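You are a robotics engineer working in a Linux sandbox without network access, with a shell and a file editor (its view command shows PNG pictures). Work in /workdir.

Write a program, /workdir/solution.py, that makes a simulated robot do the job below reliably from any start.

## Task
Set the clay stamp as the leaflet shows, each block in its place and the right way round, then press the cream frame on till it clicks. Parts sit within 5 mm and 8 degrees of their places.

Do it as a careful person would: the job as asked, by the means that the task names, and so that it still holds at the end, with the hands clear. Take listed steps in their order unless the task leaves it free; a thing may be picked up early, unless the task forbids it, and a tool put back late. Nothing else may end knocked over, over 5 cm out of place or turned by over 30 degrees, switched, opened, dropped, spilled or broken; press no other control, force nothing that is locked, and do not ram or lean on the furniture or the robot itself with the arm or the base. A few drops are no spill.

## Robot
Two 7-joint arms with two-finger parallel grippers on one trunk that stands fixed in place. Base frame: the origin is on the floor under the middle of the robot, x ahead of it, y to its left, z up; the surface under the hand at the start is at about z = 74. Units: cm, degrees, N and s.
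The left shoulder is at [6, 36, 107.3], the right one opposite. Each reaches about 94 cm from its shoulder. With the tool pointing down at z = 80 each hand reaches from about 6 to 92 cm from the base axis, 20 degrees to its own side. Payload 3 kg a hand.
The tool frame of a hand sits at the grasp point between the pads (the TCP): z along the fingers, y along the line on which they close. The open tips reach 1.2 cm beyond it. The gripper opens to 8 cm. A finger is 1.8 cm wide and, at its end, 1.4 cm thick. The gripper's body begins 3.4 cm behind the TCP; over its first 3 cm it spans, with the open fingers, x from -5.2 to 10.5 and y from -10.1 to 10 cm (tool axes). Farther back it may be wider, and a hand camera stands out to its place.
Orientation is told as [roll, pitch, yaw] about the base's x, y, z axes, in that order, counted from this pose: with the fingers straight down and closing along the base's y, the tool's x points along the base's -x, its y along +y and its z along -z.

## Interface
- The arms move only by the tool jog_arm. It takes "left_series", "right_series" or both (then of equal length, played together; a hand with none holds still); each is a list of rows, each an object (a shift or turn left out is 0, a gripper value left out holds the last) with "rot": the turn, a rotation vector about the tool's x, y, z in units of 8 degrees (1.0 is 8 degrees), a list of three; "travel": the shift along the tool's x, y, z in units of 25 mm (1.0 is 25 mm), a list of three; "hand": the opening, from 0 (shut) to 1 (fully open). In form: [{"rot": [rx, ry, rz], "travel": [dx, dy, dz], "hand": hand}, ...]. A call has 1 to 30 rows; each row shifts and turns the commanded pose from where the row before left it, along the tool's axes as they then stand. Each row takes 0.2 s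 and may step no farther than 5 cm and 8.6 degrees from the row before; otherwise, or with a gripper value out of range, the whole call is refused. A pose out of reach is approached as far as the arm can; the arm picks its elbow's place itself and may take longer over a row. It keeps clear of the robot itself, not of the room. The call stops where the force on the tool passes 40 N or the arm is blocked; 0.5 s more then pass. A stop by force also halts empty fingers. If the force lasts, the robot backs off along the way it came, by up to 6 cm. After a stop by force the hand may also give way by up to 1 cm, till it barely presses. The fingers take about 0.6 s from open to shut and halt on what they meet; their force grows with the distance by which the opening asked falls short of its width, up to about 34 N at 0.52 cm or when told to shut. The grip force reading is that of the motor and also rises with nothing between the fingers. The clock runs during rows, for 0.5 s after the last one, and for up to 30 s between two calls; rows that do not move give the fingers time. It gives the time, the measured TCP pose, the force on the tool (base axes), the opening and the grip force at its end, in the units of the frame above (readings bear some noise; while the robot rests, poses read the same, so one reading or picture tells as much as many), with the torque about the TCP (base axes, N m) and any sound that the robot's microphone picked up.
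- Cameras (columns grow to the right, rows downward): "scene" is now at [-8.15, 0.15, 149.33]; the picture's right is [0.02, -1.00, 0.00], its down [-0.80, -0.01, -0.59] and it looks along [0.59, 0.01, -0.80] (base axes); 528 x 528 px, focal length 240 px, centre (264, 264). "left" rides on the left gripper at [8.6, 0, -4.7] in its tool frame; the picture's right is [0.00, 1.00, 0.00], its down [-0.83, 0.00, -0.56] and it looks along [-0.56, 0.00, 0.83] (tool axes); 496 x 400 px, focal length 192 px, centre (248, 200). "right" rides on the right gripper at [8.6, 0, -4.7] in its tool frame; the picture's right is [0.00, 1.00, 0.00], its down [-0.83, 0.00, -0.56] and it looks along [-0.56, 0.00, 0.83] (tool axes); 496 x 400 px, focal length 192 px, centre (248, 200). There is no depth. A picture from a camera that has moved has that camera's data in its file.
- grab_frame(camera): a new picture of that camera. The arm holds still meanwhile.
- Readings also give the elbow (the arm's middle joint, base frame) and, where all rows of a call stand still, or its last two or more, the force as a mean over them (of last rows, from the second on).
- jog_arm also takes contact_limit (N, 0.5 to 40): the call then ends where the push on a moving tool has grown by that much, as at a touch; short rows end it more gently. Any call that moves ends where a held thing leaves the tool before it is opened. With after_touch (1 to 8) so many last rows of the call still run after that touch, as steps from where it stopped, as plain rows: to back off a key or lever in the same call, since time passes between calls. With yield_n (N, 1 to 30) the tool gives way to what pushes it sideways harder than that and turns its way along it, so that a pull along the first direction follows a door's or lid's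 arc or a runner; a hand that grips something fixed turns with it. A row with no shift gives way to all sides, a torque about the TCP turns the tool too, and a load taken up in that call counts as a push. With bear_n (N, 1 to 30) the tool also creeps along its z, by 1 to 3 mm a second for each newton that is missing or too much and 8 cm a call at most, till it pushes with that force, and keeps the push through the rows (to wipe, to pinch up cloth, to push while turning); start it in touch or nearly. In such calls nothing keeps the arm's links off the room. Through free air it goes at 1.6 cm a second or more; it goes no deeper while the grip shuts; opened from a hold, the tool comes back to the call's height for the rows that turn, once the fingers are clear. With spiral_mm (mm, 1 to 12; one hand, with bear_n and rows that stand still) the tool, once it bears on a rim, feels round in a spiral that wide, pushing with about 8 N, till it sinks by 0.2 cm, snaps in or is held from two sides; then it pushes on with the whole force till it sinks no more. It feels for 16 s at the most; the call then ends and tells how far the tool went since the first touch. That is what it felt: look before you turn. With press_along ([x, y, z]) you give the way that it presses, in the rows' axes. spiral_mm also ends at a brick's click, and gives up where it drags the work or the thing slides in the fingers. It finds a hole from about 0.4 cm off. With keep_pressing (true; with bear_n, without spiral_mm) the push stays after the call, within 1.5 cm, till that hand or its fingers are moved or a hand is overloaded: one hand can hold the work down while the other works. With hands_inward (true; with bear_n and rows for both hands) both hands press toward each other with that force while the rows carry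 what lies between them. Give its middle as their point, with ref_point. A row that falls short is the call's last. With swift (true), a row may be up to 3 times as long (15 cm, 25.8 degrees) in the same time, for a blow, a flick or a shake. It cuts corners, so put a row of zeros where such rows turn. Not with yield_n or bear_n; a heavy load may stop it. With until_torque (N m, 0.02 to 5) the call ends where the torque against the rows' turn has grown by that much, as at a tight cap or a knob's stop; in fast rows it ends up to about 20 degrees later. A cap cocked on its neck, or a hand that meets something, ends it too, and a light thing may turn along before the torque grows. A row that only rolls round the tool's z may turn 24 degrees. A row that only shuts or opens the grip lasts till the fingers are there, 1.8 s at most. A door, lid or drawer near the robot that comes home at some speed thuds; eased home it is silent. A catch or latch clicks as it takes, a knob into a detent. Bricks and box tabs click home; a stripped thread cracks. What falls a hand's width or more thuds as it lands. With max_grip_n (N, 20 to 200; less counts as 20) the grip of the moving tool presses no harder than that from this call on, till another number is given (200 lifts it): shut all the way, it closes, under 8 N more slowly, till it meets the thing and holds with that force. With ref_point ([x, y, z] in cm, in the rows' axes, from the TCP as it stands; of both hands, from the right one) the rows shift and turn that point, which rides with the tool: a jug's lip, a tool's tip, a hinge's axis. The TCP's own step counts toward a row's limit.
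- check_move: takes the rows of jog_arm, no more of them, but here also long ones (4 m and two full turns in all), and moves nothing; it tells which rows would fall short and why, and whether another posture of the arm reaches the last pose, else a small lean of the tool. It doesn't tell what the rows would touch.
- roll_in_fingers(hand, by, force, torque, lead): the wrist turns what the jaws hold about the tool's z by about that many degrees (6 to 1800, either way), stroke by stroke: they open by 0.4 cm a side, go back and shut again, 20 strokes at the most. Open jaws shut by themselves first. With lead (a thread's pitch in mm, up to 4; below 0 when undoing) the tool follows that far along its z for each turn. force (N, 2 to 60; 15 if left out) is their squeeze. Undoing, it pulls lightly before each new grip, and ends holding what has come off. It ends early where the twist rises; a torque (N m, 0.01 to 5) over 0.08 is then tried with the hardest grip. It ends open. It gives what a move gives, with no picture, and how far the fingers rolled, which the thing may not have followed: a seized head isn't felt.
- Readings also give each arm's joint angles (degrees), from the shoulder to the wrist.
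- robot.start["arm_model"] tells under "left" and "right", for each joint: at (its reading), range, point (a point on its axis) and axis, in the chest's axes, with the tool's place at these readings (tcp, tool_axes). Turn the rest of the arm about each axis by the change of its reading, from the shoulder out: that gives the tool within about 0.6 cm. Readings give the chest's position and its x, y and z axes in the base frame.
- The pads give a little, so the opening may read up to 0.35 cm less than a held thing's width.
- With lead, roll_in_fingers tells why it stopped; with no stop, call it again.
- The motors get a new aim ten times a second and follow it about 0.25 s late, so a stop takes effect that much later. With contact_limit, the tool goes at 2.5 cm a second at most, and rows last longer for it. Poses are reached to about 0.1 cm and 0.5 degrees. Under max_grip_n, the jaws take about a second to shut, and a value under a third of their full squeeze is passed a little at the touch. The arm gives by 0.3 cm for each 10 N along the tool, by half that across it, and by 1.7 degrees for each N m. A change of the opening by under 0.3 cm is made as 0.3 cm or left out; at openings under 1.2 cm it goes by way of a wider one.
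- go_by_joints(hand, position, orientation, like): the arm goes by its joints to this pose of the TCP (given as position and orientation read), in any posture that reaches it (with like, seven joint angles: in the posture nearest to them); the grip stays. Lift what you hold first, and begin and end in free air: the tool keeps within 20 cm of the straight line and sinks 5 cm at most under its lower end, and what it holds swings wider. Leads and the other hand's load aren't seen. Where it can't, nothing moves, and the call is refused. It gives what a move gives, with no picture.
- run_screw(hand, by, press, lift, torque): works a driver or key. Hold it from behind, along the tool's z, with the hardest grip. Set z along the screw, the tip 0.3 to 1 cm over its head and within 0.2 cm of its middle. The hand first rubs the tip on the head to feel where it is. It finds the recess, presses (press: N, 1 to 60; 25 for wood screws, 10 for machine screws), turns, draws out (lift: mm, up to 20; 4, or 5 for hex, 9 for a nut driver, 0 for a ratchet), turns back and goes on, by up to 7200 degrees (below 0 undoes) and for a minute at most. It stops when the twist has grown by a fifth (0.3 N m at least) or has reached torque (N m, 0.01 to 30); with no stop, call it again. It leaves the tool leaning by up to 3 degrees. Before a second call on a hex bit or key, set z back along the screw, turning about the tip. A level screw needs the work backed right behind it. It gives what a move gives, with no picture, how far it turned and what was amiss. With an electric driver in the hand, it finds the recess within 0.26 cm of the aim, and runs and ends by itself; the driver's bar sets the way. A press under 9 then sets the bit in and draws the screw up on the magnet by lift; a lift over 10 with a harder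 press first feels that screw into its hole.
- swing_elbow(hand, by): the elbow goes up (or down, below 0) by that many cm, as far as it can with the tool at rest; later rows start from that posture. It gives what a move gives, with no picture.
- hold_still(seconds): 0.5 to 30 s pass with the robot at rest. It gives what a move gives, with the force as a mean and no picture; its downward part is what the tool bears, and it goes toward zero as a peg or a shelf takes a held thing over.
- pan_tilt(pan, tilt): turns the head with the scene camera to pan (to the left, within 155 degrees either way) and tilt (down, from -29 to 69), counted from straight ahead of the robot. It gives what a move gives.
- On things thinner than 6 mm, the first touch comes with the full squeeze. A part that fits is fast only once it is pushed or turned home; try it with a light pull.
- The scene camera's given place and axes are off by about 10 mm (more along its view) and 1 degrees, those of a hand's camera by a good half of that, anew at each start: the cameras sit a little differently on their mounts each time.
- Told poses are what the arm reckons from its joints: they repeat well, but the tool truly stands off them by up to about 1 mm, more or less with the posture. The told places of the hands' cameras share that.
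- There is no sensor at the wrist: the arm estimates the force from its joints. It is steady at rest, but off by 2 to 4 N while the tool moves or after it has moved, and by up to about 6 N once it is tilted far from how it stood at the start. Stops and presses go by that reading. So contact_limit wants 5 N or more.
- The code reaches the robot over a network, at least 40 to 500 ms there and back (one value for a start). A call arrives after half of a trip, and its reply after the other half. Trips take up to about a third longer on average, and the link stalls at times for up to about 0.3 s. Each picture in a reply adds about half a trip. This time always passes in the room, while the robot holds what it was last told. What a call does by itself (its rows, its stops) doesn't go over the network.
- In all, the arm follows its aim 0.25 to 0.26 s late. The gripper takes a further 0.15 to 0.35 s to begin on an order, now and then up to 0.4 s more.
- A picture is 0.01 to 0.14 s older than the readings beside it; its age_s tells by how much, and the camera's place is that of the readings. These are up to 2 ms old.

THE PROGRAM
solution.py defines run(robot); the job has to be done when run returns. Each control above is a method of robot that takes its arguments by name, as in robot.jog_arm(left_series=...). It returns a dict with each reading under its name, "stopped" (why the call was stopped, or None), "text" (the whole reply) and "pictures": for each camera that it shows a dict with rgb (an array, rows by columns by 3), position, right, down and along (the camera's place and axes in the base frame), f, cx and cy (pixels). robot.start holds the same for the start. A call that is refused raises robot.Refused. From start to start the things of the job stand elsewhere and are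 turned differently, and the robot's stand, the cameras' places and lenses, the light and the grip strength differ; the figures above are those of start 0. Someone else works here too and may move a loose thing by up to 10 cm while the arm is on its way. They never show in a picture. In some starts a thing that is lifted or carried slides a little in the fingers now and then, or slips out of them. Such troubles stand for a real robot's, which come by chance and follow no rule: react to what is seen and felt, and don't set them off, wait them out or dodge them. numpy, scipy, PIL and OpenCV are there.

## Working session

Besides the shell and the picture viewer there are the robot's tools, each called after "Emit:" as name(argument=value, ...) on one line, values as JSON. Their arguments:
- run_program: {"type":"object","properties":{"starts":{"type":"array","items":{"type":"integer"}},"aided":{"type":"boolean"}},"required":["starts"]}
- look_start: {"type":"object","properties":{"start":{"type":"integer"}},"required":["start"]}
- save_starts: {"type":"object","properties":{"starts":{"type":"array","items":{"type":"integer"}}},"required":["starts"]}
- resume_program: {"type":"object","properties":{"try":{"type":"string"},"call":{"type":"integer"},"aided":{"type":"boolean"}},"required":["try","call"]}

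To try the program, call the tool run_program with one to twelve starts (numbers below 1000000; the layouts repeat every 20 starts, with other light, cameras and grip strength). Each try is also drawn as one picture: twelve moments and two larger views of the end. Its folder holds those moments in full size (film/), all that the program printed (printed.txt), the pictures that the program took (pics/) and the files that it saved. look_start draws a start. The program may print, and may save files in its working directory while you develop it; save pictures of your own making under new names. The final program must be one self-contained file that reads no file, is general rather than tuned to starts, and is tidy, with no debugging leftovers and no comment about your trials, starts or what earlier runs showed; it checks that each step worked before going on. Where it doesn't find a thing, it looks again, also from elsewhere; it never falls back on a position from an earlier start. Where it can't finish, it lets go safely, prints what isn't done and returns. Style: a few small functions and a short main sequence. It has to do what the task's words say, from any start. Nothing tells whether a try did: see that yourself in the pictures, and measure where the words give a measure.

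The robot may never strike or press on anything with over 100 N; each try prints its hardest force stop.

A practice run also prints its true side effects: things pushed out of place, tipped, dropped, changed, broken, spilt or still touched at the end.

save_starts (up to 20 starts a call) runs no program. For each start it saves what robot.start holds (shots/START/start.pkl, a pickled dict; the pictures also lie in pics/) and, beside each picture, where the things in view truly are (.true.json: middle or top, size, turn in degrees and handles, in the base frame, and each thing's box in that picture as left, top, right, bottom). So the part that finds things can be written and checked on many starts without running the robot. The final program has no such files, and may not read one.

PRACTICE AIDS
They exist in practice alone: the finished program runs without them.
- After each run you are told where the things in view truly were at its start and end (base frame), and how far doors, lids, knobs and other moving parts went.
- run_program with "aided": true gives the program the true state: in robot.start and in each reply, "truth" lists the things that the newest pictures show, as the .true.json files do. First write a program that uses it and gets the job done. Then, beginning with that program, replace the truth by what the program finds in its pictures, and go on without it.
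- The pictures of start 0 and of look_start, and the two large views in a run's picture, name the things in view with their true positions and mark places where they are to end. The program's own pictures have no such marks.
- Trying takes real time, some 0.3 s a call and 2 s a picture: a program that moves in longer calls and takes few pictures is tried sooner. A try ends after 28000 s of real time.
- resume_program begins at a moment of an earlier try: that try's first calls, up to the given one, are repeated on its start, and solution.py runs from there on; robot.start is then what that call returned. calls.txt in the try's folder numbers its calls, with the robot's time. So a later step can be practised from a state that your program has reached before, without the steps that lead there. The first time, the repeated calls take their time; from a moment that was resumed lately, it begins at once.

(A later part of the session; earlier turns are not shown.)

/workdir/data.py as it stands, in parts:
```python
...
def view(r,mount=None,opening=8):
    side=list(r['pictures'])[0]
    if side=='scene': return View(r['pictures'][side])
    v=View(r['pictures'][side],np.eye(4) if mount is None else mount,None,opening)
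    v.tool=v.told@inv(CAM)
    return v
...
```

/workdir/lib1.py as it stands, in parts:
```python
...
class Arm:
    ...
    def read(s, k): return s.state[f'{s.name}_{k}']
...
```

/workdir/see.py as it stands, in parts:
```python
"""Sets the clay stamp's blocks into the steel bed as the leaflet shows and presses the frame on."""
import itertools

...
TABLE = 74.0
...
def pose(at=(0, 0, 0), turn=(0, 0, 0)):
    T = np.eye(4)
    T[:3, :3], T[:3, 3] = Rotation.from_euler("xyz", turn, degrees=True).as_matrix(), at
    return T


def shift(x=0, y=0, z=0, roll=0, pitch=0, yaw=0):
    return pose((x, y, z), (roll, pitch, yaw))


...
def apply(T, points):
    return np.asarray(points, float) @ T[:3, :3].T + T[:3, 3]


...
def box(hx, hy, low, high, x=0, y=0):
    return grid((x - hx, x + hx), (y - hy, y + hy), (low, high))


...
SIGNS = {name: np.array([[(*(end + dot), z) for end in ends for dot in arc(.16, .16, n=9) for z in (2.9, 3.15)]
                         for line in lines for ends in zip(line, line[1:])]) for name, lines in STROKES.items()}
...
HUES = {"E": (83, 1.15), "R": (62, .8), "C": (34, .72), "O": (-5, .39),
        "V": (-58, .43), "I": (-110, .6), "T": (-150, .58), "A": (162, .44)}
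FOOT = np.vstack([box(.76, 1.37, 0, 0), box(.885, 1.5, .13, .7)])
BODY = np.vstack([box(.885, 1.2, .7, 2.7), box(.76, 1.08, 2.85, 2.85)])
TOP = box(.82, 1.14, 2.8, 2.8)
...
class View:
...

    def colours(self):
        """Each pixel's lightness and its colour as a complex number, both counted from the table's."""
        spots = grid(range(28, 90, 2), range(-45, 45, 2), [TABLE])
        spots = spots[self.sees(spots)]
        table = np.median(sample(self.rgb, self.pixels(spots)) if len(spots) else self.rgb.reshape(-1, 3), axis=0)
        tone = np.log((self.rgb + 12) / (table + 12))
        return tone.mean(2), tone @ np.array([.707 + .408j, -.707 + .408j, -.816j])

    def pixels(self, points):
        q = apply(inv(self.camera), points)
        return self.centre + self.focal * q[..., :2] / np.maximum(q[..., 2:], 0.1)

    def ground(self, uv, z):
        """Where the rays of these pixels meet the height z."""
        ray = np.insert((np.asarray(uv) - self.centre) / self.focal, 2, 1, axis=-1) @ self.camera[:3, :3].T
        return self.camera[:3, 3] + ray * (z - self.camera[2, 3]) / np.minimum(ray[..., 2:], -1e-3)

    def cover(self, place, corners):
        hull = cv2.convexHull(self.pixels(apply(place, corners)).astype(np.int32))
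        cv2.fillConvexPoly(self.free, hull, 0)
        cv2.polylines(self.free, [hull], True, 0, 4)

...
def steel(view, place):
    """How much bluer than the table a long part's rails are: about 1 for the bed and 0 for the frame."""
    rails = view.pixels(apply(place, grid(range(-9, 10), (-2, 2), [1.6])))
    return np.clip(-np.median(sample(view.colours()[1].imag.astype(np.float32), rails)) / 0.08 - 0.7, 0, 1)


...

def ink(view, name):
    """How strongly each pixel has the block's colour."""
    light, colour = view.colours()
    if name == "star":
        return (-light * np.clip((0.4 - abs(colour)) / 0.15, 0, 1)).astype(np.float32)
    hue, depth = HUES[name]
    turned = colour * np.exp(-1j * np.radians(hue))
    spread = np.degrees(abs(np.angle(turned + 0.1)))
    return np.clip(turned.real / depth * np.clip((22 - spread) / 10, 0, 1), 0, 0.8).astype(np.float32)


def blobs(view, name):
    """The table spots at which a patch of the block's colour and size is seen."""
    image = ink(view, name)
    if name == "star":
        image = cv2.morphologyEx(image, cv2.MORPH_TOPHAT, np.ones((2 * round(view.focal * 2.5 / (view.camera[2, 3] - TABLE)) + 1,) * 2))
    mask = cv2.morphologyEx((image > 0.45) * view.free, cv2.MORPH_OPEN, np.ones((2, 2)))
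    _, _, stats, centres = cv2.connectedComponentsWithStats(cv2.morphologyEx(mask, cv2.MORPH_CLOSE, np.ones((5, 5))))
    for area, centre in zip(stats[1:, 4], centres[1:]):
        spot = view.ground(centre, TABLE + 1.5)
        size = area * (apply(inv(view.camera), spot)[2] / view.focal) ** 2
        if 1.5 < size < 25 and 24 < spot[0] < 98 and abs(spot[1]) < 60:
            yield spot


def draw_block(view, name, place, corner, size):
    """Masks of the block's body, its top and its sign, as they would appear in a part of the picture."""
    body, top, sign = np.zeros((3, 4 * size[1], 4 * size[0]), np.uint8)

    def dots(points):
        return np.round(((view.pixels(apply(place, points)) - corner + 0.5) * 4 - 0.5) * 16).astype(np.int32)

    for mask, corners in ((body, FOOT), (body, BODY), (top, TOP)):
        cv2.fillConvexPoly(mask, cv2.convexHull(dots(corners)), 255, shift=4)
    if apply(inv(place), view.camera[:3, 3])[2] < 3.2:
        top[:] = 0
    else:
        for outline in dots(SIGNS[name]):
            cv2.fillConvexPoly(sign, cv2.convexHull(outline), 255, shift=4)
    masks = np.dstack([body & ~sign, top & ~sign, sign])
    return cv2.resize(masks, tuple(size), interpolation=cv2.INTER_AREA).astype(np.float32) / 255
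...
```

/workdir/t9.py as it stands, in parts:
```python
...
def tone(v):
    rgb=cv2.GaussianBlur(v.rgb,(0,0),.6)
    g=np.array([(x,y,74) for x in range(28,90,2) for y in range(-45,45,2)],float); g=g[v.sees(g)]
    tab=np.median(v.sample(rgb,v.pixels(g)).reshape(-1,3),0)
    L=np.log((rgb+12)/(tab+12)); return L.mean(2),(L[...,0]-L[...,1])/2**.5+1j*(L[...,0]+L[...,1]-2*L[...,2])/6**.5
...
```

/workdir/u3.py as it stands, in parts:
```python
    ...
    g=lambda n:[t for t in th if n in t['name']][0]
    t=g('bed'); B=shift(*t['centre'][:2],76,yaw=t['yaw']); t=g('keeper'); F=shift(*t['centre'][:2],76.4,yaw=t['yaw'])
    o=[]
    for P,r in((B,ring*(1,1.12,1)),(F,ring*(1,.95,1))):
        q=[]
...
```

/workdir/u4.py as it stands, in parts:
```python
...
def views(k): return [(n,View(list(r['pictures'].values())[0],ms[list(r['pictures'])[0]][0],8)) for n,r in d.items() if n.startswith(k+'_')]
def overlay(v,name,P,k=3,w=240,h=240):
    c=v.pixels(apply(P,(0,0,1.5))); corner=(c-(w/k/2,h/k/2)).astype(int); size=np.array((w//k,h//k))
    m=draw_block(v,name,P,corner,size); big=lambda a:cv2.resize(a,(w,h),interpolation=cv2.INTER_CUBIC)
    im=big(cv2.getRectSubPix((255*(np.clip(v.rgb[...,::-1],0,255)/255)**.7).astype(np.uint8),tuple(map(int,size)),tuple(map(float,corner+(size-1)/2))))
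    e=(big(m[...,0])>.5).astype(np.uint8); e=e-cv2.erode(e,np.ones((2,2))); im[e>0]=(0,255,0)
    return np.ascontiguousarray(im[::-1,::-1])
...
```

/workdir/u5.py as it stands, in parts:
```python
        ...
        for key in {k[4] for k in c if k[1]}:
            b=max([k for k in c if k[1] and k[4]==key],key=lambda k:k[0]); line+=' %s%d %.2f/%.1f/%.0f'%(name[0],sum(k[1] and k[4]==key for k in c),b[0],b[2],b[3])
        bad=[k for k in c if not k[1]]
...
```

View /workdir/tmp/a.png

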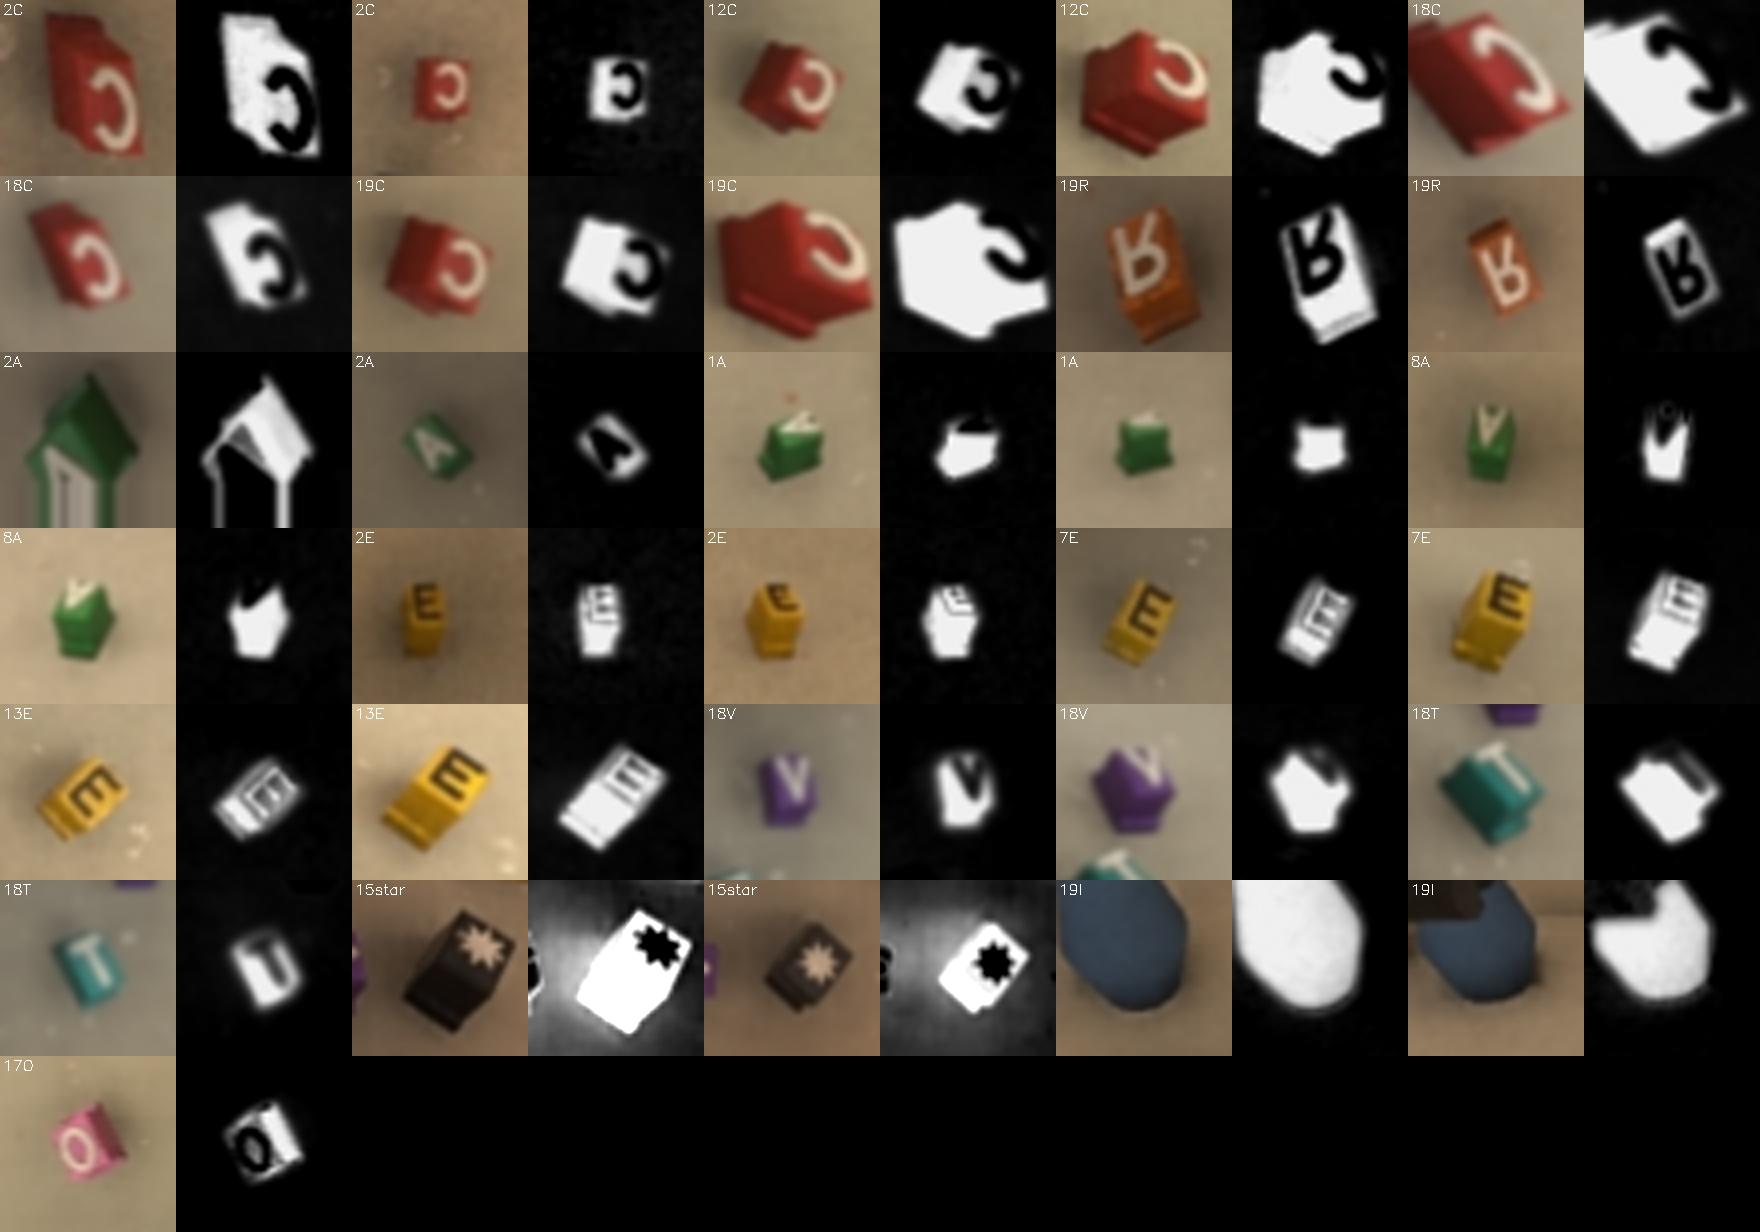

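```bash
cd /workdir && python - <<'E'
s=open('see.py').read()
a=s.index('def ink(')
s=s[:a]+'''def ink(view, name):
    """How strongly each pixel has the block's colour, and which pixels can tell."""
    light, colour = view.colours
    if name == "star":
        return -light, view.free * cv2.erode((abs(colour) < 0.3).astype(np.uint8), np.ones((4, 4)))
    hue, depth = HUES[name]
    turned = colour * np.exp(-1j * np.radians(hue))
    spread = abs(np.angle(turned + 0.1, deg=True))
    return np.clip(turned.real / depth * np.clip((21 - spread) / 9, 0, 1), 0, 0.8), view.free


def patches(view, name):
    """The spots over the table at which a patch of the block's colour and size is seen."""
    image, valid = ink(view, name)
    if name == "star":
        width = 2 * round(2.5 * view.focal / (view.camera[2, 3] - TABLE)) + 1
        image = cv2.morphologyEx(image, cv2.MORPH_TOPHAT, np.ones((width, width)))
    mask = cv2.morphologyEx((image > 0.45) * valid, cv2.MORPH_OPEN, np.ones((2, 2)))
    _, _, stats, centres = cv2.connectedComponentsWithStats(cv2.morphologyEx(mask, cv2.MORPH_CLOSE, np.ones((5, 5))))
    for area, spot in zip(stats[1:, 4], view.ground(centres[1:], TABLE + 1.5)):
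        size = area * (apply(inv(view.camera), spot)[2] / view.focal) ** 2
        if 1.5 < size < 25 and 24 < spot[0] < 95 and abs(spot[1]) < 60:
            yield spot


class Patch:
    """The part of a picture round a block, to be compared with drawings of that block."""

    def __init__(self, view, name, middle):
        self.view, self.name = view, name
        uv = view.pixels(middle + box(2, 2, -2, 2))
        self.corner = np.clip(uv.min(0), 0, 2 * view.centre - 8).astype(int)
        self.size = np.clip(uv.max(0), self.corner + 8, 2 * view.centre).astype(int) - self.corner
        window = tuple(slice(a, a + n) for a, n in zip(self.corner[::-1], self.size[::-1]))
        self.ink, self.valid = (image[window].astype(np.float32) for image in ink(view, name))
        self.seen = self.detail(self.ink)

    def detail(self, image):
        """The image without its slow shading."""
        total, weight = (cv2.GaussianBlur(m, (0, 0), min(self.size.max() / 16, 4)) for m in (image * self.valid, self.valid))
        return self.valid * (image - total / (weight + 1e-6))

    def draw(self, place):
        """Masks of the block's body, its top and its sign."""
        body, top, sign = np.zeros((3, *4 * self.size[::-1]), np.uint8)
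        outlines = [(body, FOOT), (body, BODY)]
        if apply(inv(place), self.view.camera[:3, 3])[2] > 3.2:
            outlines += [(top, TOP), *((sign, stroke) for stroke in SIGNS[self.name])]
        for mask, corners in outlines:
            dots = (self.view.pixels(apply(place, corners)) - self.corner + 0.5) * 64 - 8
            cv2.fillConvexPoly(mask, cv2.convexHull(dots.astype(np.int32)), 255, shift=4)
        return [cv2.GaussianBlur(cv2.resize(mask, self.size, interpolation=cv2.INTER_AREA) / np.float32(255), (0, 0), 0.9)
                for mask in (body & ~sign, top & ~sign, sign)]

    def likeness(self, place):
        """How much of the patch the block explains at this pose, from 0 to 1."""
        masks = self.draw(place)
        body, top, sign = (self.detail(mask).ravel() for mask in masks)
        _, rest = nnls(np.column_stack([body, body - 0.7 * top, body + top, body - sign]), self.seen.ravel())
        filled = np.sum(masks[0] * self.valid * self.ink) / (np.sum(masks[0] * self.valid) + 1)
        return (1 - (rest / (norm(self.seen) + 1e-6)) ** 2) * np.clip(filled / 0.4, 0, 1)

    def slide(self, place):
        """The pose shifted level to where its drawing best matches the patch, and how well it does."""
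        drawing, reach = self.detail(self.draw(place)[0]), self.size.max() // 6
        _, best, _, at = cv2.minMaxLoc(cv2.matchTemplate(np.pad(self.seen, reach), drawing, cv2.TM_CCORR))
        middle = apply(place, (0, 0, 1.5))
        moved = self.view.ground(self.view.pixels(middle) + at - reach, middle[2])
        return pose(moved - middle) @ place, best / (norm(drawing) + 1e-6)

    def refine(self, place, steps, axes=None):
        """Climbs to the best pose nearby; steps are the first moves tried along and about the given axes."""
        axes = pose(apply(place, (0, 0, 1.5))) if axes is None else axes
        moves = np.diag(np.array(steps, float))[np.flatnonzero(steps)]

        def moved(x):
            return axes @ shift(*x @ moves) @ inv(axes) @ place
        best = minimize(lambda x: -self.likeness(moved(x)), np.zeros(len(moves)), method="Nelder-Mead",
                        options=dict(initial_simplex=np.eye(len(moves) + 1, len(moves), -1), xatol=0.05, fatol=1e-3))
        return moved(best.x), -best.fun


def find_block(view, name, spot, rests):
    """The best pose of a block seen at a spot, resting in one of these ways, and its likeness."""
    patch, tries = Patch(view, name, spot), []
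    for rest, half in itertools.product(rests, (0, 180)):
        starts = [patch.slide(shift(*spot[:2], TABLE, yaw=half + yaw) @ rest) for yaw in range(0, 180, 12)]
        tries.append(patch.refine(max(starts, key=lambda t: t[1])[0], (.15, .15, 0, 0, 0, 6)))
    return max(tries, key=lambda t: t[1])
'''
s=s.replace('''    def colours(self):''','''    @functools.cached_property
    def colours(self):''').replace('view.colours()','view.colours').replace('import itertools','import functools\nimport itertools')
s=s.replace("return tone.mean(2), tone @ np.array([.707 + .408j, -.707 + .408j, -.816j])","return tone.mean(2), tone @ np.array([.707 + .408j, -.707 + .408j, -.816j], np.complex64)")
open('see.py','w').write(s)
s=open('u4.py').read()
a=s.index('def overlay'); 
open('u4.py','w').write(s[:a])
open('data2.py','a').write('''
def overlay(v,name,P,w=240):
    p=Patch(v,name,apply(P,(0,0,1.5))); k=w/p.size.max(); big=lambda a:cv2.resize(a,None,fx=k,fy=k,interpolation=cv2.INTER_CUBIC)
    (x,y),(a,b)=p.corner,p.size
    im=big((255*(np.clip(v.rgb[y:y+b,x:x+a,::-1],0,255)/255)**.7*(1-(1-p.valid[...,None])*(0,.25,0))).astype(np.uint8))
    e=(big(p.draw(P)[0])>.5).astype(np.uint8); im[(e-cv2.erode(e,np.ones((3,3))))>0]=(0,255,0)
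    out=np.zeros((w,w,3),np.uint8); out[:im.shape[0],:im.shape[1]]=im[:w,:w]
    return np.ascontiguousarray(out[::-1,::-1])
''')
s=open('u5.py').read()
s=s.replace('blobs(','patches(').replace("    bl=[","    t=g('bed')\n    for v in vs: v.cover(shift(*t['centre'][:2],74,yaw=t['yaw']),box(11.6,3,0,2))\n    bl=[")
s=s.replace("line+=' %s%d %.2f/%.1f/%.0f'%(name[0],sum(k[1] and k[4]==key for k in c),b[0],b[2],b[3])","line+=' %s%d %.2f/%.0f'%(name[0],sum(k[1] and k[4]==key for k in c),b[0],b[3]) if b[0]<.75 or abs(b[3])>10 else ' '+name[0]").replace("if bad:","if bad and max(k[0] for k in bad)>.35:")
open('u5.py','w').write(s)
E
export OMP_NUM_THREADS=1 OPENBLAS_NUM_THREADS=1 && (python u5.py 0 1 2 3 4 5 6 7 8 9 > tmp/o1 & python u5.py 10 11 12 13 14 15 16 17 18 19 > tmp/o2; wait); cat tmp/o1 tmp/o2
```

```text
0  E2 0.64/173 R C O V I T A5 0.67/-4 s s [18 x 0.41] n 68 t 5
1  E3 0.69/6 R C O V I T A5 0.74/-16 s s n 71 t 5
2  E6 0.75/-164 [2 x 0.54] R1 0.22/180 R [8 x 0.41] C O V I T A1 0.46/1 s s [21 x 0.60] n 63 t 5
3  E4 0.73/23 R R1 0.45/-3 C O V I T A6 0.71/11 s s n 66 t 5
4  E5 0.54/5 R R1 0.31/-175 C O V I T A s s [20 x 0.76] n 66 t 5
5  E3 0.60/0 R1 0.34/-180 R C O V I [1 x 0.38] T A6 0.79/-14 s s [22 x 0.72] n 72 t 6
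6  E2 0.64/-7 [3 x 0.56] R1 0.36/-3 R C O V I T A s s [14 x 0.82] n 68 t 5
7  E R R4 0.73/-2 C O V I T A4 0.82/-13 s s [22 x 0.39] n 71 t 5
8  E5 0.80/-178 R2 0.60/178 R C O V I T A6 0.79/-13 s s n 66 t 5
9  E5 0.70/-6 R R5 0.36/-0 C O V I T A s s [18 x 0.76] n 71 t 5
10  E6 0.69/-11 R5 0.47/-3 R C O V I T A6 0.75/-11 s s n 77 t 5
11  E3 0.58/4 [3 x 0.45] R R2 0.27/-179 C O V I [1 x 0.71] T A s s [16 x 0.85] n 76 t 6
12  E6 0.65/171 R R2 0.37/-2 C O V I T A6 0.75/-10 s s n 72 t 5
13  E3 0.50/-1 R2 0.34/-178 R C O V I T A3 0.75/0 s s [26 x 0.80] n 58 t 4
14  E3 0.61/-177 R R1 0.09/83 C3 0.94/177 O V I T A s s [21 x 0.87] n 69 t 5
15  E3 0.64/-2 R3 0.28/-1 R [2 x 0.35] C O V I T A s s [12 x 0.52] n 67 t 5
16  E6 0.75/167 R4 0.57/-1 R C O V5 0.90/-11 I T A s s [25 x 0.62] n 79 t 6
17  E R C O1 0.67/0 V I T A3 0.69/1 s s [18 x 0.69] n 79 t 6
18  E3 0.56/-13 [2 x 0.35] R C O V3 0.72/-0 I T4 0.71/-1 A s s [14 x 0.68] n 65 t 5
19  E3 0.57/-2 R R2 0.34/176 C O V I [1 x 0.80] T A s s [19 x 0.63] n 74 t 6
```

```bash
cd /workdir && ls && cat lib1.py
```

```text
ba.py
cal.pkl
cal0.pkl
cal2.pkl
cal3.py
data.py
data2.py
dims.py
lib0.py
lib1.py
m2.py
meas.py
pics
runs
see.py
shots
solution.py
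start0
t1.py
t10.py
t11.py
t12.py
t13.py
t2.py
t3.py
t4.py
t5.py
t6.py
t7.py
t8.py
t9.py
tmp
u1.py
u2.py
u3.py
u4.py
u5.py
u6.py
vis.py
import numpy as np, pickle, cv2
from scipy.spatial.transform import Rotation as Rot
DOWN = np.diag([-1., 1., -1., 1.])
def frame(at=(0, 0, 0), turn=(0, 0, 0)):
    T = np.eye(4); T[:3, :3] = Rot.from_euler('xyz', turn, degrees=True).as_matrix(); T[:3, 3] = at
    return T
def wrap(a): return (a + 180) % 360 - 180
def heading(T): return np.degrees(np.arctan2(-T[0, 1], T[1, 1]))
class Arm:
    def __init__(s, robot, name):
        s.robot, s.name = robot, name
        s.side = 1 if name == 'left' else -1
        s.state = robot.start
        s.aim = s.pose
        s.log = {}
    def read(s, k): return s.state[f'{s.name}_{k}']
    @property
    def pose(s): return frame(s.read('position'), s.read('orientation')) @ DOWN
    def twist(s, T):
        mid = np.degrees(np.arctan2(T[1, 3] - 36 * s.side, T[0, 3] - 6)) - 45 * s.side
        return wrap(heading(T) - mid)
    def move(s, *goals, step=4.5, hand=None, **k):
        rows = []
        for goal in goals:
            a = s.aim
            turn = heading(goal) - heading(a)
            want = s.twist(goal) - s.twist(a)
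            turn = want + wrap(turn - want)
            rest = Rot.from_matrix((frame(turn=(0, 0, turn)) @ a)[:3, :3].T @ goal[:3, :3]).as_rotvec()
            n = int(max(np.linalg.norm(goal[:3, 3] - a[:3, 3]) / step, (abs(turn) + np.degrees(np.linalg.norm(rest))) / 8)) + 1
            for t in np.arange(1, n + 1) / n:
                T = frame(turn=(0, 0, turn * t)) @ a
                T[:3, :3] = T[:3, :3] @ Rot.from_rotvec(rest * t).as_matrix()
                T[:3, 3] = a[:3, 3] + t * (goal[:3, 3] - a[:3, 3])
                d = np.linalg.inv(s.aim) @ T
                rows.append({'travel': (d[:3, 3] / 2.5).tolist(), 'rot': (Rot.from_matrix(d[:3, :3]).as_rotvec(degrees=True) / 8).tolist()})
                s.aim = T
        if hand is not None: rows[0]['hand'] = hand / 8
        for i in range(0, len(rows), 30):
            s.state = s.robot.jog_arm(**{s.name + '_series': rows[i:i + 30]}, **k)
        e = np.linalg.inv(s.aim) @ s.pose
        print(s.name, np.round(s.aim[:3, 3], 1), round(heading(s.aim)), 'err', np.round(e[:3, 3], 2), Rot.from_matrix(e[:3, :3]).as_rotvec(degrees=True).round(1), s.read('joint angles'), s.state['stopped'], s.state['time_s'])
    def snap(s, n, cam=None):
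        r = s.robot.grab_frame(camera=cam or s.name); s.log[s.name + '_' + n] = r
        return r
```

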